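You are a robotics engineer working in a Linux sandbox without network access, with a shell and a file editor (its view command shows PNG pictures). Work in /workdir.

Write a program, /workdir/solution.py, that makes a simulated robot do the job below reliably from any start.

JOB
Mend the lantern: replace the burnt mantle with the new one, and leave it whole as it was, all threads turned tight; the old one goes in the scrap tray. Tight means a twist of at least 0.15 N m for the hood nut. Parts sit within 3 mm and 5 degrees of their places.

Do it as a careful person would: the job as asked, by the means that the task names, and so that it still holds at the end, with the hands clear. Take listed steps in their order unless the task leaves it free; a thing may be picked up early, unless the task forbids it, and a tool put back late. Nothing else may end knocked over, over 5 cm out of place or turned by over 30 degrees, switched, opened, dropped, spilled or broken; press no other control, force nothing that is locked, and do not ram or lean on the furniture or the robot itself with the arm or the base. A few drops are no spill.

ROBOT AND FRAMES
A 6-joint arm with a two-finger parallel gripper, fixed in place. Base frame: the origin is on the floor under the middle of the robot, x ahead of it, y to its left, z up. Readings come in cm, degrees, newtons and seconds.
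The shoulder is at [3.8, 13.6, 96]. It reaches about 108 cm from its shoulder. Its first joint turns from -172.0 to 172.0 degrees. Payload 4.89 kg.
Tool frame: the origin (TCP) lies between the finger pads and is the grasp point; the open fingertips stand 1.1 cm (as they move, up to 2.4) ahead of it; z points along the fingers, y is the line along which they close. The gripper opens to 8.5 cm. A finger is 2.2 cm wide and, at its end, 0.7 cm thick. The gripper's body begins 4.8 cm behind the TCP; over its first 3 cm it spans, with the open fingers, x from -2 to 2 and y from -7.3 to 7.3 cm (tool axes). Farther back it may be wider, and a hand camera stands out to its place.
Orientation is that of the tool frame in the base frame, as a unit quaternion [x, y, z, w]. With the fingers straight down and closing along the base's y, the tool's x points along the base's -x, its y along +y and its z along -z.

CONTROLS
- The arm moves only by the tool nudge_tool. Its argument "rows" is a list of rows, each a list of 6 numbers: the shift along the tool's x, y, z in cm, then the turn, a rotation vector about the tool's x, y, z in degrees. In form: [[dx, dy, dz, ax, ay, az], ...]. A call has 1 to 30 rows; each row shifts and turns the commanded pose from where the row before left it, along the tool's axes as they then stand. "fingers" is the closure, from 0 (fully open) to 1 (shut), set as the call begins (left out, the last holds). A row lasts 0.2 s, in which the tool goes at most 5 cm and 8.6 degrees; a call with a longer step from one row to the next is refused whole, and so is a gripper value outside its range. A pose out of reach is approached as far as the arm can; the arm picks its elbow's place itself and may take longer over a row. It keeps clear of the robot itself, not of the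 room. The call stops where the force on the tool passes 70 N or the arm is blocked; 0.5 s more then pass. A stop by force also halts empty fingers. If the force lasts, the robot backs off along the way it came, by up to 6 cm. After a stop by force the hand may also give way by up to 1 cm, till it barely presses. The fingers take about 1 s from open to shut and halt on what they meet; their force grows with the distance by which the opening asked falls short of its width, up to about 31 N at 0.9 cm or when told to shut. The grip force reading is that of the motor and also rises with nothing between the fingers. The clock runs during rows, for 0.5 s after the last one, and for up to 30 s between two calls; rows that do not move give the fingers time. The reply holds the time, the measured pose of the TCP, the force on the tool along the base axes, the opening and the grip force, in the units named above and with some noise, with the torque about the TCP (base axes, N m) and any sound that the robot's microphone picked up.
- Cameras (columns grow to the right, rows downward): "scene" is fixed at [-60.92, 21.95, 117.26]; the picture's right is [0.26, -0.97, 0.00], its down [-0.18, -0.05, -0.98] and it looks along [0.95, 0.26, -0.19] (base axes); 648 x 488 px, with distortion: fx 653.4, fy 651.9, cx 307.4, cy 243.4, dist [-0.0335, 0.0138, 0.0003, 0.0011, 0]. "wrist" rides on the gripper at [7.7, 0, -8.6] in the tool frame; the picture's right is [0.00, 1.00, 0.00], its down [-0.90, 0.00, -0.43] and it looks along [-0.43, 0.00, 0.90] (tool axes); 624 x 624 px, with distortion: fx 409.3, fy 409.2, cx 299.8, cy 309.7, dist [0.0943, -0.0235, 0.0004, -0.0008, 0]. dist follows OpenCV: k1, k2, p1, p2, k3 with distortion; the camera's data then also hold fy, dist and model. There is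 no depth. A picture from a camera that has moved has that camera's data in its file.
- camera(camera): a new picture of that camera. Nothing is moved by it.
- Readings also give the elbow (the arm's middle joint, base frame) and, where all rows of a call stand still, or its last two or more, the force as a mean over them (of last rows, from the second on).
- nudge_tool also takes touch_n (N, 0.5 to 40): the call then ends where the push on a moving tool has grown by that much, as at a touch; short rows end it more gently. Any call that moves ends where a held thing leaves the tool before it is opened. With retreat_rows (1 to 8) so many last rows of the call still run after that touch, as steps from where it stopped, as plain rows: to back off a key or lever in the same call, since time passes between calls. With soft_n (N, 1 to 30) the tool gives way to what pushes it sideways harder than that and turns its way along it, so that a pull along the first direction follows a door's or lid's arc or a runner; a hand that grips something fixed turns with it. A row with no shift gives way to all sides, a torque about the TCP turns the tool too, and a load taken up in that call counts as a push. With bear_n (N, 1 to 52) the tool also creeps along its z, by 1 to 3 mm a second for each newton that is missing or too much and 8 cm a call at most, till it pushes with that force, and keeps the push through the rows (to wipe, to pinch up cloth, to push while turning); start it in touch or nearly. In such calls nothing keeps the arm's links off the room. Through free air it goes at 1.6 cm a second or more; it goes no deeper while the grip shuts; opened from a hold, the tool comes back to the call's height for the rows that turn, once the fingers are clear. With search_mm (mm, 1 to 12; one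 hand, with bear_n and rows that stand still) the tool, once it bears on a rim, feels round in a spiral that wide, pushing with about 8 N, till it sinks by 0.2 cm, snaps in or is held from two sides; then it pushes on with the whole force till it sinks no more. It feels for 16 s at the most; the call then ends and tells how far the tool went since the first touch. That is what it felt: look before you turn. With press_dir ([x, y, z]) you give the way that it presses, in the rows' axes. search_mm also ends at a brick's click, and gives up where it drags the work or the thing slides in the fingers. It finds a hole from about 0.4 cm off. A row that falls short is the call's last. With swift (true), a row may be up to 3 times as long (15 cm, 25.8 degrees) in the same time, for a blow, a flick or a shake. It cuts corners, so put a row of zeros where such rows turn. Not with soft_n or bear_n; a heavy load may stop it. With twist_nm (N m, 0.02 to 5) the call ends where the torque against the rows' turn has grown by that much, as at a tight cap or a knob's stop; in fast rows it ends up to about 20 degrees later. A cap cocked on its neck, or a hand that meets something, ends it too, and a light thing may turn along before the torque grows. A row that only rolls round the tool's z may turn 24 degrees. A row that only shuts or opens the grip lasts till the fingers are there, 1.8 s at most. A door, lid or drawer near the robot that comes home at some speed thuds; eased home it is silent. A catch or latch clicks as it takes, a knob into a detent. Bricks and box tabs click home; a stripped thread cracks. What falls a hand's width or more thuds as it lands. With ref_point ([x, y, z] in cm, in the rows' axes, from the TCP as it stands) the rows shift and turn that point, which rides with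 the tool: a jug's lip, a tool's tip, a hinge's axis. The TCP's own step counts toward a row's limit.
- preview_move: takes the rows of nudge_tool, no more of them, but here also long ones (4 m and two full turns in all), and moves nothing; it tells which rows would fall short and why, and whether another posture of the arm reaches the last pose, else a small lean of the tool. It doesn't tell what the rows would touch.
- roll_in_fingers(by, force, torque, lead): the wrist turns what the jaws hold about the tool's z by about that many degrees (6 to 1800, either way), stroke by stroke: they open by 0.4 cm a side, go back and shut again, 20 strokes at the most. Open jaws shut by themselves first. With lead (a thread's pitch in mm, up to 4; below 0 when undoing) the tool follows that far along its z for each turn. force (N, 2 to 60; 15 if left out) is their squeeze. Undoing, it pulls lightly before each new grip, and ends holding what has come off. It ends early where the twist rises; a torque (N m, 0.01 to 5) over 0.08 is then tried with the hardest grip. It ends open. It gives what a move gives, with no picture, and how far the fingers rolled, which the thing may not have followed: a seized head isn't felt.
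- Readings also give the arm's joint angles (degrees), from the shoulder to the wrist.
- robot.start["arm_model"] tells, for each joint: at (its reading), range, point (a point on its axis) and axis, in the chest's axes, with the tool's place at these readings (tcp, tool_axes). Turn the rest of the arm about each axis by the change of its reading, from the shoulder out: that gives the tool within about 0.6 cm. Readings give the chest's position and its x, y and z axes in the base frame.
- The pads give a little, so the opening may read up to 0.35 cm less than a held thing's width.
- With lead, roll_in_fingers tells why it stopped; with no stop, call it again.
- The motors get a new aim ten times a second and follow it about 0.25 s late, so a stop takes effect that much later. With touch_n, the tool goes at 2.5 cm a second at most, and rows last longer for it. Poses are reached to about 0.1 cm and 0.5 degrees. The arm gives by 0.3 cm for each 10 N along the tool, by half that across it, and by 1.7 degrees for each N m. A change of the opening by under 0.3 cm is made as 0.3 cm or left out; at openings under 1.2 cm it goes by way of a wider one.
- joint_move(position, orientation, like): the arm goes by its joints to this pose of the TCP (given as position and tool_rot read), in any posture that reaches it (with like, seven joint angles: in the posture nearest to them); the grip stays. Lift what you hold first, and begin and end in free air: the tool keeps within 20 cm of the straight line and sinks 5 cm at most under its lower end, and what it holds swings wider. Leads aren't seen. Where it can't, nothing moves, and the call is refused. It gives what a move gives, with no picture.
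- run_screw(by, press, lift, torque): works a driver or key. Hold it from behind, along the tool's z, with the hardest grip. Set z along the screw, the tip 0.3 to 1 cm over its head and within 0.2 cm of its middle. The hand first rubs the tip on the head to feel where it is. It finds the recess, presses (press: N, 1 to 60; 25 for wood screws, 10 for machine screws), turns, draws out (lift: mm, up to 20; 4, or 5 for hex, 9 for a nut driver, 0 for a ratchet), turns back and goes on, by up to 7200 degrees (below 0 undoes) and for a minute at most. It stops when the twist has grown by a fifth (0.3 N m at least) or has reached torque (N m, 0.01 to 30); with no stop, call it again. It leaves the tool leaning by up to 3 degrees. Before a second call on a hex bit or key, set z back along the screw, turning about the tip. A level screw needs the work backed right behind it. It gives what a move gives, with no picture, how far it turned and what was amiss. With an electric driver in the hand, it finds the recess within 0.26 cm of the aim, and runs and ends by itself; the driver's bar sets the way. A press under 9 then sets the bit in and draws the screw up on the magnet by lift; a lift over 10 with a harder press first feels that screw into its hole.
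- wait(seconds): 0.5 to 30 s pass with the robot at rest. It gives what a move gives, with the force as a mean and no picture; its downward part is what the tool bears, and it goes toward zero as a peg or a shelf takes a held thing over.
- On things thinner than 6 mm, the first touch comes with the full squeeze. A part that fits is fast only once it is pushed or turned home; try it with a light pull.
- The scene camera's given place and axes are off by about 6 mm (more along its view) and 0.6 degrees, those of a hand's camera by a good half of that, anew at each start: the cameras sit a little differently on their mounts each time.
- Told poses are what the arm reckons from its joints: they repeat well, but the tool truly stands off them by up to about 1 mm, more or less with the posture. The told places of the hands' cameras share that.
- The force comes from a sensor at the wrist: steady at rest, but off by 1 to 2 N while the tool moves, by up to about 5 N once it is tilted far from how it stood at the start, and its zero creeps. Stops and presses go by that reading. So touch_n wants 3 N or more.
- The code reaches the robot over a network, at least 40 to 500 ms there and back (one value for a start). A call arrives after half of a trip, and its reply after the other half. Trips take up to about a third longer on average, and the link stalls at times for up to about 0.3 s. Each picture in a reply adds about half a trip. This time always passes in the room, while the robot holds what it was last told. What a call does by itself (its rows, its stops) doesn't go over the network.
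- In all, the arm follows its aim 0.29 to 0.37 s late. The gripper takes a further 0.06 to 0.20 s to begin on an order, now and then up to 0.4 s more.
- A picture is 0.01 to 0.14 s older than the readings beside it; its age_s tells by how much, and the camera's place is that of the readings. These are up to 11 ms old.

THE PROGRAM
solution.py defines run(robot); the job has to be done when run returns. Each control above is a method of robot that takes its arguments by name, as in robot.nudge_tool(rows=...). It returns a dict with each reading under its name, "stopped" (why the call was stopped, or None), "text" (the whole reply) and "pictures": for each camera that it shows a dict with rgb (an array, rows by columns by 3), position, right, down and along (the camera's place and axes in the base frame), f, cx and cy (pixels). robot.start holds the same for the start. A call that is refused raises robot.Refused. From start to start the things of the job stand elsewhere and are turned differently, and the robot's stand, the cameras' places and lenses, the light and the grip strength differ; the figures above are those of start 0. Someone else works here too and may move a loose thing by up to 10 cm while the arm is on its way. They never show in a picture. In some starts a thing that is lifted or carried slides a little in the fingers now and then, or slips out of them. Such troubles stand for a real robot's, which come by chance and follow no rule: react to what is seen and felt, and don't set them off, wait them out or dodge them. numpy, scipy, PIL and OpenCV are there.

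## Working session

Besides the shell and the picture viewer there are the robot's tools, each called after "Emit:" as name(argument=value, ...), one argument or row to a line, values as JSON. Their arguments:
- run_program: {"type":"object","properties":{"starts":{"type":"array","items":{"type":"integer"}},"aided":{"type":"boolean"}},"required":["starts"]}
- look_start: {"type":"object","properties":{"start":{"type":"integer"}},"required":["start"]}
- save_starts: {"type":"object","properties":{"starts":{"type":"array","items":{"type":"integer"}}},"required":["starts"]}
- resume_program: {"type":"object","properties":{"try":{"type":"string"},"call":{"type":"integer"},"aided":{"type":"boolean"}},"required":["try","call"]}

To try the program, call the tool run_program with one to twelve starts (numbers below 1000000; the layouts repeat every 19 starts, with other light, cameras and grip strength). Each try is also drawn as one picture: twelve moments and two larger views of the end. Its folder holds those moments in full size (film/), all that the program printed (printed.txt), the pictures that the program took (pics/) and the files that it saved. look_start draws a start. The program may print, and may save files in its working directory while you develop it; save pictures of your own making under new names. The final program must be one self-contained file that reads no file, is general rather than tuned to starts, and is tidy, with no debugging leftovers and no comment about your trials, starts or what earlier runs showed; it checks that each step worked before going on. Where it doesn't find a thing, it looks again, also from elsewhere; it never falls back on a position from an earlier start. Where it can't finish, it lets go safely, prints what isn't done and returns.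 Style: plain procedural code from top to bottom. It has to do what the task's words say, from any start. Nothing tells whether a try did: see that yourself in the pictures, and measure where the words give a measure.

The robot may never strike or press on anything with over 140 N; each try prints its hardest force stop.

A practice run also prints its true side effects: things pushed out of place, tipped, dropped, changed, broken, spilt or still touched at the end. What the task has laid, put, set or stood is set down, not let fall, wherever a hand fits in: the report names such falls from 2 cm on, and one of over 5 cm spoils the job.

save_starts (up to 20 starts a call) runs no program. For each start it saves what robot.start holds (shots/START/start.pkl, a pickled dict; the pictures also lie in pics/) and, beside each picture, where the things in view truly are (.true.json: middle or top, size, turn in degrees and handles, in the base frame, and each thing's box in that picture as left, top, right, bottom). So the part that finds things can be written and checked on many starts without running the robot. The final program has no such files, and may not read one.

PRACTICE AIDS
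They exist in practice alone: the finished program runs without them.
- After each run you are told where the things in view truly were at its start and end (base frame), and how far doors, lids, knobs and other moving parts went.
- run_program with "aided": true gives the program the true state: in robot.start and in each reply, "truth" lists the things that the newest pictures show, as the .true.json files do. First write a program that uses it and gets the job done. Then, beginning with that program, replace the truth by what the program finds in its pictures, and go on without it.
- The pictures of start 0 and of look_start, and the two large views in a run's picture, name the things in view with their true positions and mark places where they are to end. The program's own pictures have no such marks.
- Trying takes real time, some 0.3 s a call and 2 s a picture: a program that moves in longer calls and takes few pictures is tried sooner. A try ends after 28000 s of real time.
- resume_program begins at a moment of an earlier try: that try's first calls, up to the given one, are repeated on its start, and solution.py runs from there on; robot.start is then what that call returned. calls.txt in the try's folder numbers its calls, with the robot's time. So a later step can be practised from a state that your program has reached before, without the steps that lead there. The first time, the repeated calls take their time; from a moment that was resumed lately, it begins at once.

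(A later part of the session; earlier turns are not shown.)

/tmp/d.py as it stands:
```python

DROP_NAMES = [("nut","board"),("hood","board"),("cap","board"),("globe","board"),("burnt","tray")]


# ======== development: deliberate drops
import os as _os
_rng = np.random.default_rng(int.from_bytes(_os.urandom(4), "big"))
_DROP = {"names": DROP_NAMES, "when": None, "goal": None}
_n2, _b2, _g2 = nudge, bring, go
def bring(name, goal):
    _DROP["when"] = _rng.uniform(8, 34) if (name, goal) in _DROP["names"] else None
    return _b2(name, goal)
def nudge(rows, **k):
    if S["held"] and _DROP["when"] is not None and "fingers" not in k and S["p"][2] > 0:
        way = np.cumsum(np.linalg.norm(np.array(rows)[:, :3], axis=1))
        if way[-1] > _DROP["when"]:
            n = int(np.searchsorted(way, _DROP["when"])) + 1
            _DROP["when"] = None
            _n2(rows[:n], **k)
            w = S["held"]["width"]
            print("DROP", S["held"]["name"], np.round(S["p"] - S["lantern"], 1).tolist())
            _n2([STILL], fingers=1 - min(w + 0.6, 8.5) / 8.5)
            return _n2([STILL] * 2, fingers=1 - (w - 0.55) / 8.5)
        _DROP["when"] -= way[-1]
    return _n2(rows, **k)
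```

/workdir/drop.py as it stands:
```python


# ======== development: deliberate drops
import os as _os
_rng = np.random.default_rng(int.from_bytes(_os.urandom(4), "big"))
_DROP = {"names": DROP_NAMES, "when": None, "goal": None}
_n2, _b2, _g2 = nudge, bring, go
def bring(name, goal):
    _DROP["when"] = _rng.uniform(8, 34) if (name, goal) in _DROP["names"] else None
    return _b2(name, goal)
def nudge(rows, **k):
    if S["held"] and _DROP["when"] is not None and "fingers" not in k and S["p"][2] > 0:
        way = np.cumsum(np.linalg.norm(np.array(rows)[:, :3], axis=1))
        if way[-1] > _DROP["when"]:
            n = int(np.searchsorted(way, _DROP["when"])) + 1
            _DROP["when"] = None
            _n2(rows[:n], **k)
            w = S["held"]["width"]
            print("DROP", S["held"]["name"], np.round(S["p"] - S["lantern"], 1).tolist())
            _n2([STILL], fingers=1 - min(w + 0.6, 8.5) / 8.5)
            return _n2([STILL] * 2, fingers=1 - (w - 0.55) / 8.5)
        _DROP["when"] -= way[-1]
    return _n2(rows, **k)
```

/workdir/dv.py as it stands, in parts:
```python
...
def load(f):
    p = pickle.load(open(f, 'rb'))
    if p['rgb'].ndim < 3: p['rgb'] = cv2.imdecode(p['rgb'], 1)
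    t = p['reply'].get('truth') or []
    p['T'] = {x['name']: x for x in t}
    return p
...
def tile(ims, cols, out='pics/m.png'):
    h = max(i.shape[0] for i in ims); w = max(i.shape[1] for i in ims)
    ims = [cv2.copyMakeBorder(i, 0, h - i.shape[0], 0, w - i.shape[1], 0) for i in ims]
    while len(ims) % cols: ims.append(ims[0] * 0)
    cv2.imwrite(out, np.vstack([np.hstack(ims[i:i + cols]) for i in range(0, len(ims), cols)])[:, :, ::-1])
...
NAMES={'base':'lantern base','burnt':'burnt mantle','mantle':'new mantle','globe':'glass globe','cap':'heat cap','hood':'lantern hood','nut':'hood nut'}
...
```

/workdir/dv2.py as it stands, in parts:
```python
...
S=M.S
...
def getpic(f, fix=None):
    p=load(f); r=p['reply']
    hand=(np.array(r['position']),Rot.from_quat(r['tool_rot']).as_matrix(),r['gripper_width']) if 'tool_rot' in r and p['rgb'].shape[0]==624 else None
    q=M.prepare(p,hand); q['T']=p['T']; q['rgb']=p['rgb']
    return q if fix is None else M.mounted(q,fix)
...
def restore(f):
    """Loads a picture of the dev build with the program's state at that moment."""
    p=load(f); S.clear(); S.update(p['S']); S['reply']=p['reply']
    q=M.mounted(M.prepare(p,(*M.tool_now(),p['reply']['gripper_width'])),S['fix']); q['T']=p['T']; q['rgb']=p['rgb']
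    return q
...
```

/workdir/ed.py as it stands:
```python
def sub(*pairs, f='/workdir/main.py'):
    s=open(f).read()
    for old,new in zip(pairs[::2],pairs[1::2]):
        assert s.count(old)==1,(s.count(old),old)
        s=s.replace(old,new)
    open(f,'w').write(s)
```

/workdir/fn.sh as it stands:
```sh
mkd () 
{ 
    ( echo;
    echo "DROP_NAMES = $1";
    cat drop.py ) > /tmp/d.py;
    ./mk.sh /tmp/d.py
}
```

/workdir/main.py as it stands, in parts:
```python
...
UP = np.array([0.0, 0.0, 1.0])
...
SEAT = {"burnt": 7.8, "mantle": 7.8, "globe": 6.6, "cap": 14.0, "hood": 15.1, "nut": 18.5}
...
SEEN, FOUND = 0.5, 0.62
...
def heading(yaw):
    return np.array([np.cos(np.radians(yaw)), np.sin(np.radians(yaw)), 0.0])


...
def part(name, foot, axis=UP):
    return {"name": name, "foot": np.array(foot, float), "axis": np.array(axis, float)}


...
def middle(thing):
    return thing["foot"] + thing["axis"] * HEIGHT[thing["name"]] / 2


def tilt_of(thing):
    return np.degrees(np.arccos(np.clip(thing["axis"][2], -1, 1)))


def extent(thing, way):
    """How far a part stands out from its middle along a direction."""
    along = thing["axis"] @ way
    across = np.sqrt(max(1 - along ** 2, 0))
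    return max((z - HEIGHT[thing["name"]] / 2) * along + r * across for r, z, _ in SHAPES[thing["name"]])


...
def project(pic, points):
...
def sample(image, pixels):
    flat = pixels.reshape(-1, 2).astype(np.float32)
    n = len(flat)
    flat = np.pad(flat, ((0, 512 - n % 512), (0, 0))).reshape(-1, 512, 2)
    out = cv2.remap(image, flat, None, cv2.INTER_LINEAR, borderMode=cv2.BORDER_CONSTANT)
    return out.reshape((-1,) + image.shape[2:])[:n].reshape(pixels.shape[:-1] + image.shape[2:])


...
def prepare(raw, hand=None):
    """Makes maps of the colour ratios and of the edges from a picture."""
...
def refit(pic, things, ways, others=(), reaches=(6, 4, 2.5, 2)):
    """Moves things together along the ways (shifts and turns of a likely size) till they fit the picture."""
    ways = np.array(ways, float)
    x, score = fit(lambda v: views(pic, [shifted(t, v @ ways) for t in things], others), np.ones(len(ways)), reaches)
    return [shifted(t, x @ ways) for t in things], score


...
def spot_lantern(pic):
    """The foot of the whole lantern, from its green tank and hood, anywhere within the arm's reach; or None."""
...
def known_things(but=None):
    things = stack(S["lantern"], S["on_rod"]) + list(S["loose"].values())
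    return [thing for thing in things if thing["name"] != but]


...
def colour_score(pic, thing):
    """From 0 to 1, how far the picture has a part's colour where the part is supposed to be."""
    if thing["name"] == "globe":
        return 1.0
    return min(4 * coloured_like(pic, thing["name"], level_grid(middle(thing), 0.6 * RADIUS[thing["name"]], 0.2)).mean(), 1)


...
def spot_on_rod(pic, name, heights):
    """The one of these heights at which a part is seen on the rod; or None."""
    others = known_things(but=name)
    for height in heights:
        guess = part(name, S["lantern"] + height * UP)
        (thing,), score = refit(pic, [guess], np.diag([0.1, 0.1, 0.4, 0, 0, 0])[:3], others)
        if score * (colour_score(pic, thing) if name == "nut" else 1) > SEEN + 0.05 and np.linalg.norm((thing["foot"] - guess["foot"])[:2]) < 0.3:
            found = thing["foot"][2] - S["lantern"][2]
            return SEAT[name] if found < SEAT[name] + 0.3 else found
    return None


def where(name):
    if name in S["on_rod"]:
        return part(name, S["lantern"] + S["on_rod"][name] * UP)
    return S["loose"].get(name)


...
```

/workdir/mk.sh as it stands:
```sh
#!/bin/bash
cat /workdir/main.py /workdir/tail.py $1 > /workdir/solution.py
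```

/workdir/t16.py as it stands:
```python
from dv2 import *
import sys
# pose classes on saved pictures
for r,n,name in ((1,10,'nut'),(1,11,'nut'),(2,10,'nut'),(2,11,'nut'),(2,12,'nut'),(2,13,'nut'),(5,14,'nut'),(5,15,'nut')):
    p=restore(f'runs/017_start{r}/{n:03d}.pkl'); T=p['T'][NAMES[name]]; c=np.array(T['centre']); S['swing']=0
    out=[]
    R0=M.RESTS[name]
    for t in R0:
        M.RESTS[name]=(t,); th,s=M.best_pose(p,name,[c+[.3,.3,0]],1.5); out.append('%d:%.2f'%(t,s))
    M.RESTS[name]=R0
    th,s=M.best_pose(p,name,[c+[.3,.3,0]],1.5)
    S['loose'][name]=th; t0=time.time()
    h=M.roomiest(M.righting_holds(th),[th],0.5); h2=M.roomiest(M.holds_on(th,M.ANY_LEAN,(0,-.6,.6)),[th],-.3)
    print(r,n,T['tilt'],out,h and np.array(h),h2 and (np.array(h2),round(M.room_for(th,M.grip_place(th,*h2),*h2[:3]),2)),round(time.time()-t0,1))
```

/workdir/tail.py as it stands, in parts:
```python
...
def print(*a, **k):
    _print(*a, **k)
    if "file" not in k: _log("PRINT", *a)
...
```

View /workdir/pics/m.png

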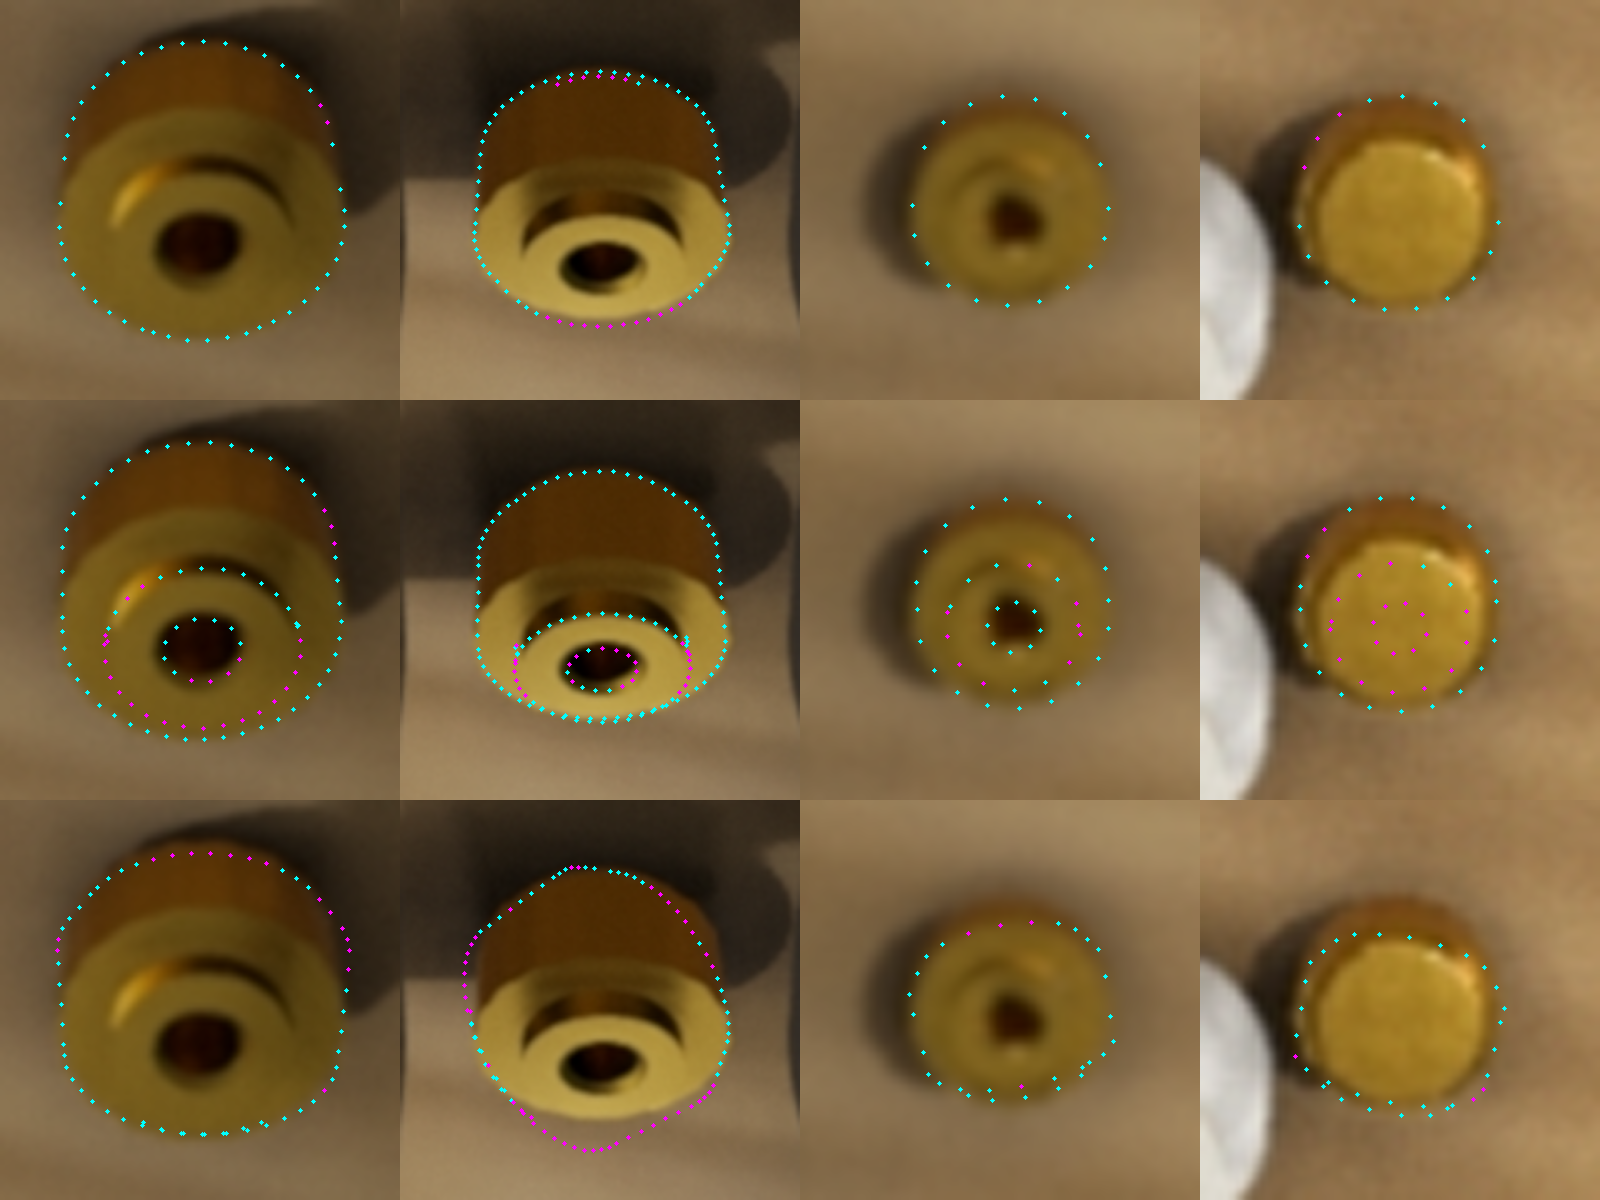

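```bash
cd /workdir; python - <<'E'
from ed import sub
sub('''(0.32, 0, 1), (0.81, 0, 1), (0.8, 0.3, 0), (1.16, 0.28, 0)''','''(0.35, 0, 1), (0.81, 0, 1), (0.8, 0.3, 0), (1.16, 0.28, 1)''',
'''    ways = [[1, 0, 0, 0, 0, 0], [0, 1, 0, 0, 0, 0]] + [[0, 0, 0, 0, 0, 15]] * bool(10 < tilt_of(thing) < 170)
    (thing,), score = refit(pic, [thing], ways, known_things(but=thing["name"]), reaches=(4, 2.5, 2))
    return thing, score
''','''    lying = 10 < tilt_of(thing) < 170
    ways = [[1, 0, 0, 0, 0, 0], [0, 1, 0, 0, 0, 0]] + [[0, 0, 0, 0, 0, 15]] * bool(lying)
    (thing,), score = refit(pic, [thing], ways, known_things(but=thing["name"]), reaches=(4, 2.5, 2))
    if thing["name"] == "nut" and not lying:
        # The nut has much the same outline either way up; upside down it shows its dark hole.
        face = middle(thing) + extent(thing, UP) * UP
        light = sample(pic["colour"], project(pic, np.array([face] + [face + 0.6 * heading(a) for a in range(0, 360, 45)])))
        hole = light[1:, 2].min() - light[0, 2] > 0.2
        score = score + 0.2 * hole if hole == (tilt_of(thing) > 90) else 0
    return thing, score
''')
E
python t16.py | cut -c1-130; cat t3.py | head -30; ls shots/0 shots/0/pics
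```

```text
1 10 0 ['0:0.95', '90:0.88', '180:0.00'] None (array([28.21,  0.  ,  2.25,  0.  ]), np.float64(1.15)) 0.0
1 11 0 ['0:0.75', '90:0.84', '180:0.00'] None (array([44.62,  0.  ,  2.38, -0.6 ]), np.float64(1.03)) 0.1
2 10 180 ['0:0.00', '90:0.86', '180:0.96'] [66.04 33.    2.25 -0.56] (array([51.04, 15.  ,  2.25,  0.  ]), np.float64(1.48)) 0.0
2 11 180 ['0:0.00', '90:0.87', '180:0.85'] None (array([31.62, 15.  ,  1.96,  0.  ]), np.float64(2.15)) 0.0
2 12 180 ['0:0.00', '90:0.74', '180:0.90'] [66.04 33.    2.25 -0.56] (array([51.04, 15.  ,  2.25,  0.  ]), np.float64(1.45)) 0.0
2 13 180 ['0:0.00', '90:0.46', '180:0.97'] [66.04 33.    2.25 -0.56] (array([51.04, 15.  ,  2.25,  0.  ]), np.float64(1.45)) 0.0
5 14 90 ['0:0.60', '90:0.90', '180:0.00'] None (array([28.9 , 15.  ,  2.38, -0.6 ]), np.float64(0.95)) 0.4
5 15 90 ['0:0.60', '90:0.93', '180:0.00'] None (array([27.99, 15.  ,  2.38, -0.6 ]), np.float64(0.89)) 0.4
from dv import *
import json,time
np.set_printoptions(precision=1,suppress=True,linewidth=200)
for i in range(19):
    t={x['name']:x for x in json.load(open(f'shots/{i}/pics/000_scene.true.json'))['things']}
    s=pickle.load(open(f'shots/{i}/start.pkl','rb'))
    L=np.array(t['hood nut']['centre']); L[2]=73.5
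    t0=time.time(); f=vis.spot_lantern(vis.prepare(s['pictures']['scene']))
    print(i,None if f is None else f-L,round(time.time()-t0,1),end=' | ' if i%3<2 else '\n')
print()
for run in sorted(glob.glob('runs/01[23]_*')):
    for tag in ('001_over','002_over','003_cal'):
        p=getpic(f'{run}/{tag}.pkl'); L=np.array(load(f'{run}/003_cal.pkl')['T']['hood nut']['centre']); L[2]=73.5
        f=vis.spot_lantern(p); print(None if f is None else f-L,end=' | ')
    print(run)
shots/0:
pics
start.pkl

shots/0/pics:
000_scene.json
000_scene.png
000_scene.true.json
000_wrist.json
000_wrist.png
000_wrist.true.json
```

```bash
cd /workdir; cat > t3.py <<'E'
from dv2 import *
import json
S['shoulder']=np.array([4,5,96.])
best={}
o=M.refit
def rf(*a,**k):
    r=o(*a,**k); best.setdefault('s',[]).append(round(float(r[1]),2)); return r
M.refit=rf
for i in range(19):
    t={x['name']:x for x in json.load(open(f'shots/{i}/pics/000_scene.true.json'))['things']}
    s=pickle.load(open(f'shots/{i}/start.pkl','rb'))
    L=np.array(t['hood nut']['centre']); L[2]=73.5
    best.clear(); f=M.spot_lantern(M.prepare(s['pictures']['scene']))
    print(i,None if f is None else (f-L).round(1),best['s'],end=' | ' if i%2<1 else '\n')
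print()
for run in sorted(glob.glob('runs/01[23]_*')):
    p=getpic(f'{run}/001_over.pkl'); L=np.array(load(f'{run}/003_cal.pkl')['T']['hood nut']['centre']); L[2]=73.5
    best.clear(); f=M.spot_lantern(p); print(None if f is None else (f-L).round(1),max(best['s']),end=' | ')
E
python t3.py; . ./fn.sh; mkd '[("nut","board"),("hood","board"),("cap","board"),("globe","board"),("burnt","tray")]'
```

```text
0 [ 3.1 -1.2  1.1] [0.77, 0.77, 0.77] | 1 [ 0.6  1.3 -0.5] [0.81, 0.81, 0.8]
2 [ 2.3  3.6 -0.1] [0.8, 0.79, 0.8] | 3 [ 1.3  0.3 -1.3] [0.78, 0.78, 0.78]
4 [ 2.8  0.7 -0.3] [0.78, 0.78, 0.78] | 5 [ 2.   0.6 -1.2] [0.8, 0.8, 0.8]
6 [-0.4  1.  -0.5] [0.79, 0.79, 0.79] | 7 [ 1.7  0.3 -1.2] [0.79, 0.79, 0.79]
8 [-1.   3.1 -1.2] [0.78, 0.8, 0.8] | 9 [ 3.7 -0.9 -1.3] [0.82, 0.82, 0.82]
10 [ 2.8  1.4 -0.6] [0.75, 0.53, 0.75] | 11 [ 1.2  1.1 -0.3] [0.81, 0.81, 0.46]
12 [ 2.1  0.3 -1.5] [0.84, 0.85, 0.84] | 13 [ 3.  -0.3 -1.1] [0.82, 0.82, 0.82]
14 [1.4 0.6 0.9] [0.8, 0.52, 0.8] | 15 [ 0.8  1.5 -0.3] [0.9, 0.9, 0.9]
16 [ 1.   0.9 -1.7] [0.82, 0.82, 0.82] | 17 [ 2.4  0.6 -1.6] [0.78, 0.79, 0.79]
18 [2.4 0.8 0.5] [0.86, 0.86, 0.86] | 
[-0.  -0.2  0. ] 0.88 | [ 0.1  0.1 -0.4] 0.9 | [ 0.2 -0.2 -0.3] 0.9 | [ 0.4 -0.3 -0.2] 0.88 | [-0.6 -0.1  0.4] 0.89 | [ 0.1 -0.1  0.5] 0.93 | [-0.2  0.3 -0. ] 0.9 | [ 0.4 -0.1 -0.3] 0.91 | [ 0.3  0.7 -0.2] 0.87 | [ 0.  -0.2  0.1] 0.92 | [ 0.3  0.2 -1.3] 0.9 | [-0.1  0.3 -0.1] 0.9 | [-0.4  0.1  0.3] 0.92 | [ 0.2 -0.3  0.1] 0.88 | 
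```

Emit:
run_program(
  starts=[7,9,10],
  aided=true,
)

```text
start 7: the program ran to its end; ended at 570 s after 389 calls; force stops 0; side effects: none; picture: runs/018_start7/film.png
truly, at the start (base frame, cm): new mantle middle [22.6, 68.6, 75.8], turned 68.0 degrees; glass globe middle [48.0, 68.5, 84.1], turned 0.0 degrees; lantern hood middle [48.0, 68.5, 90.3], turned 0.0 degrees; hood nut middle [48.0, 68.5, 92.8], turned 0.0 degrees; burnt mantle middle [48.0, 68.5, 83.6], turned 0.0 degrees; scrap top [70.0, 63.5, 73.9], turned 0.0 degrees
truly, at the end (base frame, cm): new mantle middle [22.6, 68.6, 75.8], turned 68.0 degrees; glass globe middle [48.0, 68.5, 84.1], turned 0.0 degrees; heat cap middle [21.8, 74.7, 74.6], turned -21.0 degrees; lantern hood middle [34.0, 76.5, 75.2], turned 13.0 degrees; hood nut middle [36.1, 62.5, 74.3], turned 124.0 degrees; burnt mantle middle [48.0, 68.5, 83.6], turned 0.0 degrees; scrap top [70.0, 63.5, 73.9], turned 0.0 degrees; lantern base middle [48.0, 68.5, 83.3], turned 0.0 degrees; mending board middle [48.0, 68.5, 72.7], turned 0.0 degrees; scrap tray middle [70.0, 63.5, 75.0], turned 0.0 degrees
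DROP nut [-12.0, -6.0, 15.9]
160 s: starting over with the hood nut: it slipped out of the fingers.
216 s: the hood nut is on the board.
DROP hood [-14.0, 8.0, 13.8]
238 s: starting over with the hood: it slipped out of the fingers.
294 s: the hood is on the board.
DROP cap [-26.4, 6.2, 24.4]
317 s: starting over with the heat cap: it slipped out of the fingers.
338 s: starting over with the heat cap: the fingers didn't shut on it.
358 s: starting over with the heat cap: the fingers didn't shut on it.
382 s: starting over with the heat cap: the fingers didn't shut on it.
402 s: starting over with the heat cap: the fingers didn't shut on it.
424 s: starting over with the heat cap: the fingers didn't shut on it.
448 s: starting over with the heat cap: the fingers didn't shut on it.
470 s: starting over with the heat cap: the fingers didn't shut on it.
494 s: starting over with the heat cap: the fingers didn't shut on it.
517 s: starting over with the heat cap: the fingers didn't shut on it.
539 s: starting over with the heat cap: the fingers didn't shut on it.
564 s: starting over with the heat cap: the fingers didn't shut on it.
Stopped: the heat cap didn't get to the board. Not done: the heat cap to the board, the globe to the board, the burnt mantle to the tray, the new mantle to the rod, the globe to the rod, the heat cap to the rod, the hood to the rod, the hood nut to the rod.

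start 9: the program ran to its end; ended at 734 s after 379 calls; force stops 0; side effects: none; picture: runs/018_start9/film.png
truly, at the start (base frame, cm): new mantle middle [9.5, 67.7, 75.8], turned 92.0 degrees; glass globe middle [38.0, 73.5, 84.1], turned 0.0 degrees; heat cap middle [38.0, 73.5, 88.6], turned 0.0 degrees; lantern hood middle [38.0, 73.5, 90.3], turned 0.0 degrees; hood nut middle [38.0, 73.5, 92.8], turned 0.0 degrees; burnt mantle middle [38.0, 73.5, 83.6], turned 0.0 degrees; scrap top [60.0, 68.5, 73.9], turned 0.0 degrees
truly, at the end (base frame, cm): new mantle middle [9.5, 67.7, 75.8], turned 92.0 degrees; glass globe middle [38.0, 73.5, 84.1], turned 0.0 degrees; heat cap middle [16.0, 66.9, 74.6], turned 3.0 degrees; lantern hood middle [20.0, 77.4, 75.2], turned -2.0 degrees; hood nut middle [25.9, 67.5, 74.3], turned 165.0 degrees; burnt mantle middle [38.0, 73.5, 83.6], turned 0.0 degrees; scrap top [60.0, 68.5, 73.9], turned 0.0 degrees; lantern base middle [38.0, 73.5, 83.3], turned 0.0 degrees; mending board middle [38.0, 73.5, 72.7], turned 0.0 degrees; scrap tray middle [60.0, 68.5, 75.0], turned 0.0 degrees
DROP nut [-10.8, -5.4, 23.5]
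194 s: starting over with the hood nut: it slipped out of the fingers.
264 s: the hood nut is on the board.
DROP hood [-18.0, 4.0, 19.4]
291 s: starting over with the hood: it slipped out of the fingers.
360 s: the hood is on the board.
DROP cap [-22.3, -6.8, 24.5]
388 s: starting over with the heat cap: it slipped out of the fingers.
418 s: starting over with the heat cap: the fingers didn't shut on it.
446 s: starting over with the heat cap: the fingers didn't shut on it.
475 s: starting over with the heat cap: the fingers didn't shut on it.
506 s: starting over with the heat cap: the fingers didn't shut on it.
537 s: starting over with the heat cap: the fingers didn't shut on it.
571 s: starting over with the heat cap: the fingers didn't shut on it.
604 s: starting over with the heat cap: the fingers didn't shut on it.
632 s: starting over with the heat cap: the fingers didn't shut on it.
661 s: starting over with the heat cap: the fingers didn't shut on it.
694 s: starting over with the heat cap: the fingers didn't shut on it.
725 s: starting over with the heat cap: the fingers didn't shut on it.
Stopped: the heat cap didn't get to the board. Not done: the heat cap to the board, the globe to the board, the burnt mantle to the tray, the new mantle to the rod, the globe to the rod, the heat cap to the rod, the hood to the rod, the hood nut to the rod.

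start 10: the program ran to its end; ended at 257 s after 149 calls; force stops 0; side effects: none; picture: runs/018_start10/film.png
truly, at the start (base frame, cm): new mantle middle [19.2, 83.1, 75.8], turned -40.0 degrees; glass globe middle [33.0, 78.5, 84.1], turned 0.0 degrees; heat cap middle [33.0, 78.5, 88.6], turned 0.0 degrees; lantern hood middle [33.0, 78.5, 90.3], turned 0.0 degrees; hood nut middle [33.0, 78.5, 92.8], turned 0.0 degrees; burnt mantle middle [33.0, 78.5, 83.6], turned 0.0 degrees
truly, at the end (base frame, cm): new mantle middle [17.6, 87.1, 74.9], turned 89.0 degrees; glass globe middle [33.2, 78.5, 84.1], turned 0.0 degrees; heat cap middle [33.1, 78.5, 88.6], turned 0.0 degrees; lantern hood middle [20.5, 80.2, 75.2], turned -161.0 degrees; hood nut middle [25.1, 68.6, 74.3], turned 137.0 degrees; burnt mantle middle [33.1, 78.5, 83.6], turned 0.0 degrees; lantern base middle [33.1, 78.5, 83.3], turned 0.0 degrees; mending board middle [33.0, 78.5, 72.7], turned 0.0 degrees
DROP nut [-8.0, -10.0, 21.6]
155 s: starting over with the hood nut: it slipped out of the fingers.
212 s: the hood nut is on the board.
DROP hood [-3.8, -0.0, 25.1]
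231 s: starting over with the hood: it slipped out of the fingers.
Stopped: the hood lies upside down. Not done: the hood to the board, the heat cap to the board, the globe to the board, the burnt mantle to the tray, the new mantle to the rod, the globe to the rod, the heat cap to the rod, the hood to the rod, the hood nut to the rod.
```

```bash
cd /workdir; awk '/DROP cap/{f=1} f' runs/018_start7/log.txt | awk '!/refit/ || $5>0.5' | cut -c1-135 | head -24;  awk '/DROP hood/{f=1} f' runs/018_start10/log.txt | awk '!/refit/ || $5>0.5' | cut -c1-135 | head -24
```

```text
 314.4 PRINT DROP cap [-26.4, 6.2, 24.4]
 315.5   stop None THUD  [21.65, 74.66, 97.88] [-0.2, -1.0, 0.6] 0.0 3.31
 316.8 PRINT 317 s: starting over with the heat cap: it slipped out of the fingers.
 324.3 look 28 look_from_above<lookouts [44.85, 63.43, 103.53] [58.0, -0.0]
 324.3     refit base 2 0.86 moved [-0.05, -0.02, 0.0] ('err', [0.01, -0.04, -0.06], 'tilt', 0, 0)
 325.8 look 29 find<bring [48.01, 68.56, 97.07] [58.0, -0.0]
 325.8     refit base 2 0.94 moved [0.04, 0.02, 0.0] ('err', [0.05, -0.01, -0.06], 'tilt', 0, 0)
 325.8     refit cap 3 0.69 moved [0.14, 0.24, -0.91] None
 325.8 hold [57.57, 0.0, 2.7, 0.0]
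 328.5 look 30 measure<pick [48.13, 68.56, 97.06] [58.0, -0.0]
 328.5     refit base 2 0.93 moved [0.01, -0.02, 0.0] ('err', [0.05, -0.03, -0.06], 'tilt', 0, 0)
 332.7 look 31 measure<pick [48.13, 68.58, 91.18] [58.0, -0.0]
 332.7     refit base 2 0.93 moved [0.01, 0.04, 0.0] ('err', [0.06, 0.01, -0.06], 'tilt', 0, 0)
 338.0 PRINT 338 s: starting over with the heat cap: the fingers didn't shut on it.
 346.2 look 32 look_from_above<lookouts [44.78, 63.43, 103.46] [58.0, -0.0]
 346.2     refit base 2 0.84 moved [-0.06, -0.04, 0.0] ('err', [0.0, -0.04, -0.06], 'tilt', 0, 0)
 347.7 look 33 find<bring [47.94, 68.47, 96.99] [58.0, -0.0]
 347.7     refit base 2 0.93 moved [0.05, -0.01, 0.0] ('err', [0.05, -0.04, -0.06], 'tilt', 0, 0)
 347.7     refit cap 3 0.72 moved [0.15, 0.24, -0.93] None
 347.7 hold [87.57, 0.0, 2.7, 0.0]
 351.2 look 34 measure<pick [47.99, 68.46, 96.96] [88.0, 0.0]
 351.2     refit base 2 0.93 moved [0.03, 0.04, 0.0] ('err', [0.09, -0.01, -0.06], 'tilt', 0, 0)
 355.4 look 35 measure<pick [48.08, 68.49, 91.12] [88.0, 0.0]
 355.4     refit base 2 0.94 moved [-0.01, 0.01, 0.0] ('err', [0.08, 0.0, -0.06], 'tilt', 0, 0)
 228.8 PRINT DROP hood [-3.8, -0.0, 25.1]
 229.9   stop None THUD  [29.35, 78.52, 98.56] [-0.1, -0.2, 0.5] -0.01 4.65
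 231.4 PRINT 231 s: starting over with the hood: it slipped out of the fingers.
 238.0 look 18 look_from_above<lookouts [30.96, 72.89, 103.47] [70.0, -0.0]
 238.0     refit base 2 0.87 moved [-0.06, -0.05, 0.0] ('err', [-0.11, 0.02, -0.0], 'tilt', 0, 0)
 239.6 look 19 find<bring [33.07, 78.55, 96.98] [70.0, -0.0]
 239.6     refit base 2 0.95 moved [0.05, 0.04, 0.0] ('err', [-0.06, 0.06, -0.0], 'tilt', 0, 0)
 241.5 look 20 look_from_above<lookouts [27.26, 72.97, 103.48] [70.0, -0.0]
 241.5     refit hood 2 1.0 moved [0.0, 0.02, 0.0] ('err', [-0.02, 0.02, 0.04], 'tilt', 180, 180)
 243.9 look 21 look_from_above<find [21.57, 74.33, 103.46] [100.0, -0.0]
 243.9     refit hood 2 1.0 moved [-0.06, -0.07, 0.0] ('err', [0.01, 0.04, 0.04], 'tilt', 180, 180)
 253.5 look 22 look_closely<find [20.56, 80.26, 81.76] [70.0, -0.0]
 253.5     refit hood 2 0.94 moved [-0.03, -0.01, 0.0] ('err', [-0.03, 0.09, 0.04], 'tilt', 180, 180)
 253.5 PRINT Stopped: the hood lies upside down. Not done: the hood to the board, the heat cap to the board, the globe to the board, th
```

```bash
cd /workdir; cat > t17.py <<'E'
from dv2 import *
import collections
T=collections.defaultdict(list);F=collections.defaultdict(list)
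order=['mantle','globe','cap','hood','nut']
for f in sorted(glob.glob('runs/01[5-8]_*/*.pkl')):
    d=load(f); s=d['S']
    if 'board' not in s or s['held']: continue
    P=np.array(d['reply']['position'])-s['lantern']
    if np.linalg.norm(P[:2])>1.5 or not 23<P[2]<24.5: continue
    p=restore(f); L=S['lantern']
    on=[n for n,N in NAMES.items() if n!='base' and N in p['T'] and np.linalg.norm((p['T'][N]['centre']-L)[:2])<1]
    k=max([order.index(n.replace('burnt','mantle')) for n in on],default=-1)
    S['on_rod']={n:M.SEAT[n] for n in order[:k+1]}
    for j,D in ((k,T),(k+1,F)):
        if not 0<=j<5: continue
        n=order[j]; best=(0,0)
        for h in (np.arange(M.SEAT[n],19.5,.8) if D is F else [M.SEAT[n]]):
            g=M.part(n,L+h*M.UP)
            (t,),sc=M.refit(p,[g],np.diag([.1,.1,.4,0,0,0])[:3],M.known_things(but=n))
            z=t['foot'][2]-L[2]-M.SEAT[n]
            if D is T or (z>-0.3 and np.linalg.norm((t['foot']-L)[:2])<0.3): best=max(best,(round(float(sc),2),round(float(z),2)))
        D[n].append(best)
for n in order: print(n,'true',sorted(T[n])[:4],'z',np.ptp([z for s,z in T[n]]).round(2),min(z for s,z in T[n]),'false',sorted(F[n])[-3:])
p=restore('runs/018_start10/022.pkl'); tile([p['rgb']],1)
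E
OMP_NUM_THREADS=1 python t17.py
```

```text
mantle true [(0.76, 0.05), (0.76, 0.16), (0.79, 0.03), (0.8, 0.11)] z 0.16 -0.0 false [(0.35, 0.51), (0.35, 0.55), (0.4, 2.2)]
globe true [(0.78, -0.01), (0.78, 0.0), (0.8, -0.1), (0.8, -0.07)] z 0.12 -0.12 false [(0.41, 11.26), (0.42, 12.82), (0.47, 12.98)]
cap true [(0.87, 0.02), (0.87, 0.05), (0.88, 0.01), (0.88, 0.05)] z 0.11 -0.06 false [(0.38, 1.39), (0.38, 1.45), (0.4, 1.39)]
hood true [(0.85, 0.06), (0.86, -0.13), (0.86, 0.03), (0.86, 0.03)] z 0.19 -0.13 false [(0.2, 4.3), (0.21, 4.07), (0.23, 3.52)]
nut true [(0.94, 0.02), (0.94, 0.06), (0.96, 0.02), (0.96, 0.03)] z 0.06 0.01 false [(0.32, 0.08), (0.35, -0.0), (0.35, 0.08)]
```

View /workdir/pics/m.png

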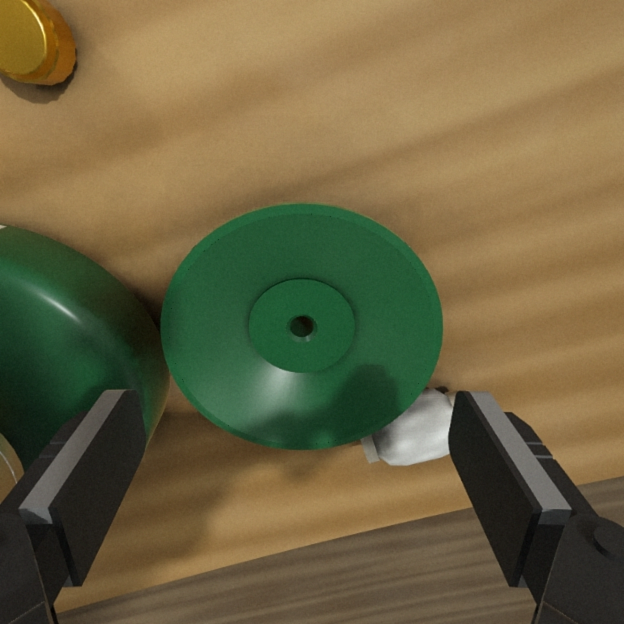

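```bash
cd /workdir; python - <<'E'
from ed import sub
s=open('main.py').read()
def between(a,b):
    i=s.index(a); return s[i:s.index(b,i)]
sub(between('''        if score * (colour_score(pic, thing) if name == "nut"''','def where('),
'''        aside, found = np.linalg.norm((thing["foot"] - S["lantern"])[:2]), (thing["foot"] - S["lantern"])[2]
        if score > FOUND and aside < 0.3 and found > SEAT[name] - 0.3:
            return SEAT[name] if found < SEAT[name] + 0.3 else found
    return None


''')
E
. ./fn.sh; mkd '[("cap","board"),("globe","board"),("burnt","tray"),("mantle","rod"),("globe","rod"),("cap","rod"),("nut","rod")]'
```

```text
(no output)
```

Emit:
run_program(
  starts=[11,12,13],
  aided=true,
)

```text
start 11: the program ran to its end; ended at 1122 s after 594 calls; force stops 0; side effects: ln cap was dropped, not set down; ln globe was dropped, not set down; picture: runs/019_start11/film.png
truly, at the start (base frame, cm): new mantle middle [17.7, 53.9, 75.8], turned -120.0 degrees; glass globe middle [43.0, 58.5, 84.1], turned 0.0 degrees; heat cap middle [43.0, 58.5, 88.6], turned 0.0 degrees; lantern hood middle [43.0, 58.5, 90.3], turned 0.0 degrees; hood nut middle [43.0, 58.5, 92.8], turned 0.0 degrees; burnt mantle middle [43.0, 58.5, 83.6], turned 0.0 degrees; scrap top [65.0, 53.5, 73.9], turned 0.0 degrees
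truly, at the end (base frame, cm): new mantle middle [43.1, 58.5, 83.6], turned 111.0 degrees; glass globe middle [71.1, 80.4, 74.8], turned 122.0 degrees; heat cap middle [29.0, 50.5, 74.6], turned -10.0 degrees; lantern hood middle [19.1, 66.5, 75.2], turned 0.0 degrees; hood nut middle [30.9, 64.5, 74.3], turned 125.0 degrees; burnt mantle middle [69.1, 54.5, 76.2], turned -6.0 degrees; scrap top [65.0, 53.5, 73.9], turned 0.0 degrees
170 s: the hood nut is on the board.
204 s: the hood is on the board.
DROP cap [-14.0, -8.0, 20.6]
228 s: starting over with the heat cap: it slipped out of the fingers.
284 s: the heat cap is on the board.
DROP globe [10.0, 10.0, 29.3]
312 s: starting over with the globe: it slipped out of the fingers.
370 s: the globe is on the board.
DROP burnt [-0.3, -0.5, 23.7]
395 s: starting over with the burnt mantle: it slipped out of the fingers.
447 s: the burnt mantle is in the tray.
DROP mantle [-18.3, -3.9, 24.1]
471 s: starting over with the new mantle: it slipped out of the fingers.
528 s: starting over with the new mantle: it doesn't come to rest where it should.
919 s: the new mantle is on the rod.
DROP globe [2.5, 2.4, 29.3]
943 s: starting over with the globe: it slipped out of the fingers.
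Stopped: the globe isn't to be found. Not done: the globe to the rod, the heat cap to the rod, the hood to the rod, the hood nut to the rod.

start 12: the program ran to its end; ended at 387 s after 195 calls; force stops 0; side effects: none; picture: runs/019_start12/film.png
truly, at the start (base frame, cm): new mantle middle [8.2, 58.4, 75.8], turned -115.0 degrees; glass globe middle [33.0, 68.5, 84.1], turned 0.0 degrees; lantern hood middle [33.0, 68.5, 90.3], turned 0.0 degrees; hood nut middle [33.0, 68.5, 92.8], turned 0.0 degrees; burnt mantle middle [33.0, 68.5, 83.6], turned 0.0 degrees; scrap top [55.0, 63.5, 73.9], turned 0.0 degrees; lantern base middle [33.0, 68.5, 83.3], turned 0.0 degrees
truly, at the end (base frame, cm): new mantle middle [8.2, 58.4, 75.8], turned -115.0 degrees; glass globe middle [33.0, 68.5, 84.1], turned 0.0 degrees; heat cap middle [14.0, 69.5, 75.2], turned -4.0 degrees; lantern hood middle [17.1, 74.7, 75.2], turned 0.0 degrees; hood nut middle [21.0, 62.5, 74.3], turned 135.0 degrees; burnt mantle middle [33.0, 68.5, 83.6], turned 0.0 degrees; scrap top [55.0, 63.5, 73.9], turned 0.0 degrees; lantern base middle [33.0, 68.5, 83.3], turned 0.0 degrees; scrap tray middle [55.0, 63.5, 75.0], turned 0.0 degrees; mending board middle [33.0, 68.5, 72.7], turned 0.0 degrees
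167 s: the hood nut is on the board.
198 s: the hood is on the board.
DROP cap [-18.7, 1.3, 24.4]
222 s: starting over with the heat cap: it slipped out of the fingers.
Stopped: the heat cap isn't to be found. Not done: the heat cap to the board, the globe to the board, the burnt mantle to the tray, the new mantle to the rod, the globe to the rod, the heat cap to the rod, the hood to the rod, the hood nut to the rod.

start 13: the program ran to its end; ended at 504 s after 229 calls; force stops 0; side effects: none; picture: runs/019_start13/film.png
truly, at the start (base frame, cm): new mantle middle [12.0, 74.8, 75.8], turned 130.0 degrees; glass globe middle [28.0, 68.5, 84.1], turned 0.0 degrees; heat cap middle [28.0, 68.5, 88.6], turned 0.0 degrees; lantern hood middle [28.0, 68.5, 90.3], turned 0.0 degrees; hood nut middle [28.0, 68.5, 92.8], turned 0.0 degrees; burnt mantle middle [28.0, 68.5, 83.6], turned 0.0 degrees; scrap top [50.0, 63.5, 73.9], turned 0.0 degrees
truly, at the end (base frame, cm): new mantle middle [5.1, 78.5, 75.0], turned -30.0 degrees; glass globe middle [11.3, 80.0, 76.3], turned 142.0 degrees; heat cap middle [38.1, 78.4, 74.6], turned 33.0 degrees; lantern hood middle [-0.1, 74.6, 75.2], turned 0.0 degrees; hood nut middle [18.0, 58.5, 74.3], turned 137.0 degrees; burnt mantle middle [28.0, 68.5, 83.6], turned 0.0 degrees; scrap top [50.0, 63.5, 73.9], turned 0.0 degrees
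165 s: the hood nut is on the board.
199 s: the hood is on the board.
DROP cap [10.0, 10.0, 20.7]
223 s: starting over with the heat cap: it slipped out of the fingers.
285 s: the heat cap is on the board.
DROP globe [-2.0, 2.5, 29.3]
313 s: starting over with the globe: it slipped out of the fingers.
Stopped: the globe isn't to be found. Not done: the globe to the board, the burnt mantle to the tray, the new mantle to the rod, the globe to the rod, the heat cap to the rod, the hood to the rod, the hood nut to the rod.
```

```bash
cd /workdir; awk '/DROP globe/{f=1} f' runs/019_start13/log.txt | awk '!/refit/ || $5>0.45' | cut -c1-135 | head -24; cat > t12.py <<'E'
from dv2 import *
import sys
ims=[]
for run,name,k in (('runs/019_start13','globe',2),('runs/019_start11','globe',2),('runs/019_start12','cap',2)):
    c=None; got=[]
    fs=sorted(glob.glob(run+'/*.pkl'))[-15:]
    for f in fs:
        d=load(f); T=d['T'].get(NAMES[name])
        if T is None: continue
        p=restore(f); u=M.project(p,np.array(T['centre']))
        got.append((np.linalg.norm(u-[300,230]),f,T))
    for _,f,T in sorted(got,key=lambda g:g[0])[:k]:
        print(f,T['centre'],T['tilt'],{k:v for k,v in T.items() if k not in('centre','tilt','name')}); ims.append(load(f)['rgb'])
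tile(ims[::2]+ims[1::2],3)
E
python t12.py
```

```text
 309.9 PRINT DROP globe [-2.0, 2.5, 29.3]
 311.1   stop None THUD  [25.94, 70.93, 102.85] [-0.2, -0.4, 0.1] 0.0 6.44
 312.6 PRINT 313 s: starting over with the globe: it slipped out of the fingers.
 319.4 look 24 look_from_above<lookouts [25.86, 62.76, 103.45] [70.0, -0.0]
 319.4     refit base 2 0.87 moved [-0.05, -0.03, 0.0] ('err', [-0.03, -0.01, -0.03], 'tilt', 0, 0)
 321.1 look 25 find<bring [27.88, 68.51, 96.98] [70.0, -0.0]
 321.1     refit base 2 0.92 moved [0.02, 0.02, 0.0] ('err', [-0.01, 0.0, -0.03], 'tilt', 0, 0)
 323.8 look 26 look_from_above<lookouts [23.82, 65.31, 103.48] [70.0, -0.0]
 332.7 look 27 look_from_above<lookouts [28.03, 62.8, 103.44] [70.0, -0.0]
 332.7     refit globe 3 0.7 moved [0.09, 0.01, 0.0] ('err', [34.05, -18.47, 0.51], 'tilt', 90, 90)
 332.7     refit globe 3 0.54 moved [-0.21, 0.05, 0.0] ('err', [32.72, -18.33, 0.51], 'tilt', 90, 90)
 332.7     refit globe 3 0.52 moved [-0.07, -0.05, 0.0] ('err', [23.48, -5.54, 0.11], 'tilt', 90, 90)
 341.3 look 28 look_from_above<find [46.25, 55.47, 103.42] [100.0, 0.0]
 345.0 look 29 look_from_above<lookouts [15.79, 62.84, 103.46] [70.0, -0.0]
 345.0     refit globe 3 0.48 moved [-0.02, -0.07, 0.0] ('err', [-18.52, -6.8, -1.39], 'tilt', 90, 90)
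 354.9 look 30 look_from_above<lookouts [42.15, 62.84, 103.47] [70.0, -0.0]
 354.9     refit globe 3 0.52 moved [0.06, -0.05, 0.0] ('err', [26.73, -14.91, 0.11], 'tilt', 90, 90)
 354.9     refit globe 3 0.63 moved [0.13, -0.01, 0.0] ('err', [34.77, -19.3, 0.51], 'tilt', 90, 90)
 354.9     refit globe 3 0.6 moved [0.01, -0.04, 0.0] ('err', [33.88, -18.42, 0.51], 'tilt', 90, 90)
 363.6 look 31 look_from_above<find [46.99, 54.65, 103.46] [100.0, 0.0]
 363.6     refit globe 3 0.47 moved [-0.22, 0.0, 0.0] ('err', [35.23, -20.19, 0.51], 'tilt', 90, 90)
 368.1 look 32 look_from_above<lookouts [3.49, 62.9, 103.4] [70.0, -0.0]
 368.1     refit globe 3 0.46 moved [-0.14, -0.26, 0.0] ('err', [-8.41, -0.87, 0.11], 'tilt', 90, 90)
 368.1     refit globe 3 0.5 moved [0.04, 0.11, 0.0] ('err', [-7.78, 0.25, 0.11], 'tilt', 90, 90)
runs/019_start13/044.pkl [11.3, 80.0, 76.3] 90 {'size': [5.8, 5.8, 8.0], 'yaw': 142.0, 'foot_top_z': [72.9, 79.8]}
runs/019_start13/046.pkl [11.3, 80.0, 76.3] 90 {'size': [5.8, 5.8, 8.0], 'yaw': 142.0, 'foot_top_z': [72.9, 79.8]}
runs/019_start11/099.pkl [71.1, 80.4, 74.8] 90 {'size': [5.8, 5.8, 8.0], 'yaw': 122.0, 'foot_top_z': [71.4, 78.3]}
runs/019_start11/103.pkl [71.1, 80.4, 74.8] 90 {'size': [5.8, 5.8, 8.0], 'yaw': 122.0, 'foot_top_z': [71.4, 78.3]}
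runs/019_start12/027.pkl [14.0, 69.5, 75.2] 13 {'size': [6.0, 6.0, 2.3], 'yaw': -4.0, 'foot_top_z': [73.1, 77.2]}
runs/019_start12/037.pkl [14.0, 69.5, 75.2] 13 {'size': [6.0, 6.0, 2.3], 'yaw': -4.0, 'foot_top_z': [73.1, 77.2]}
```

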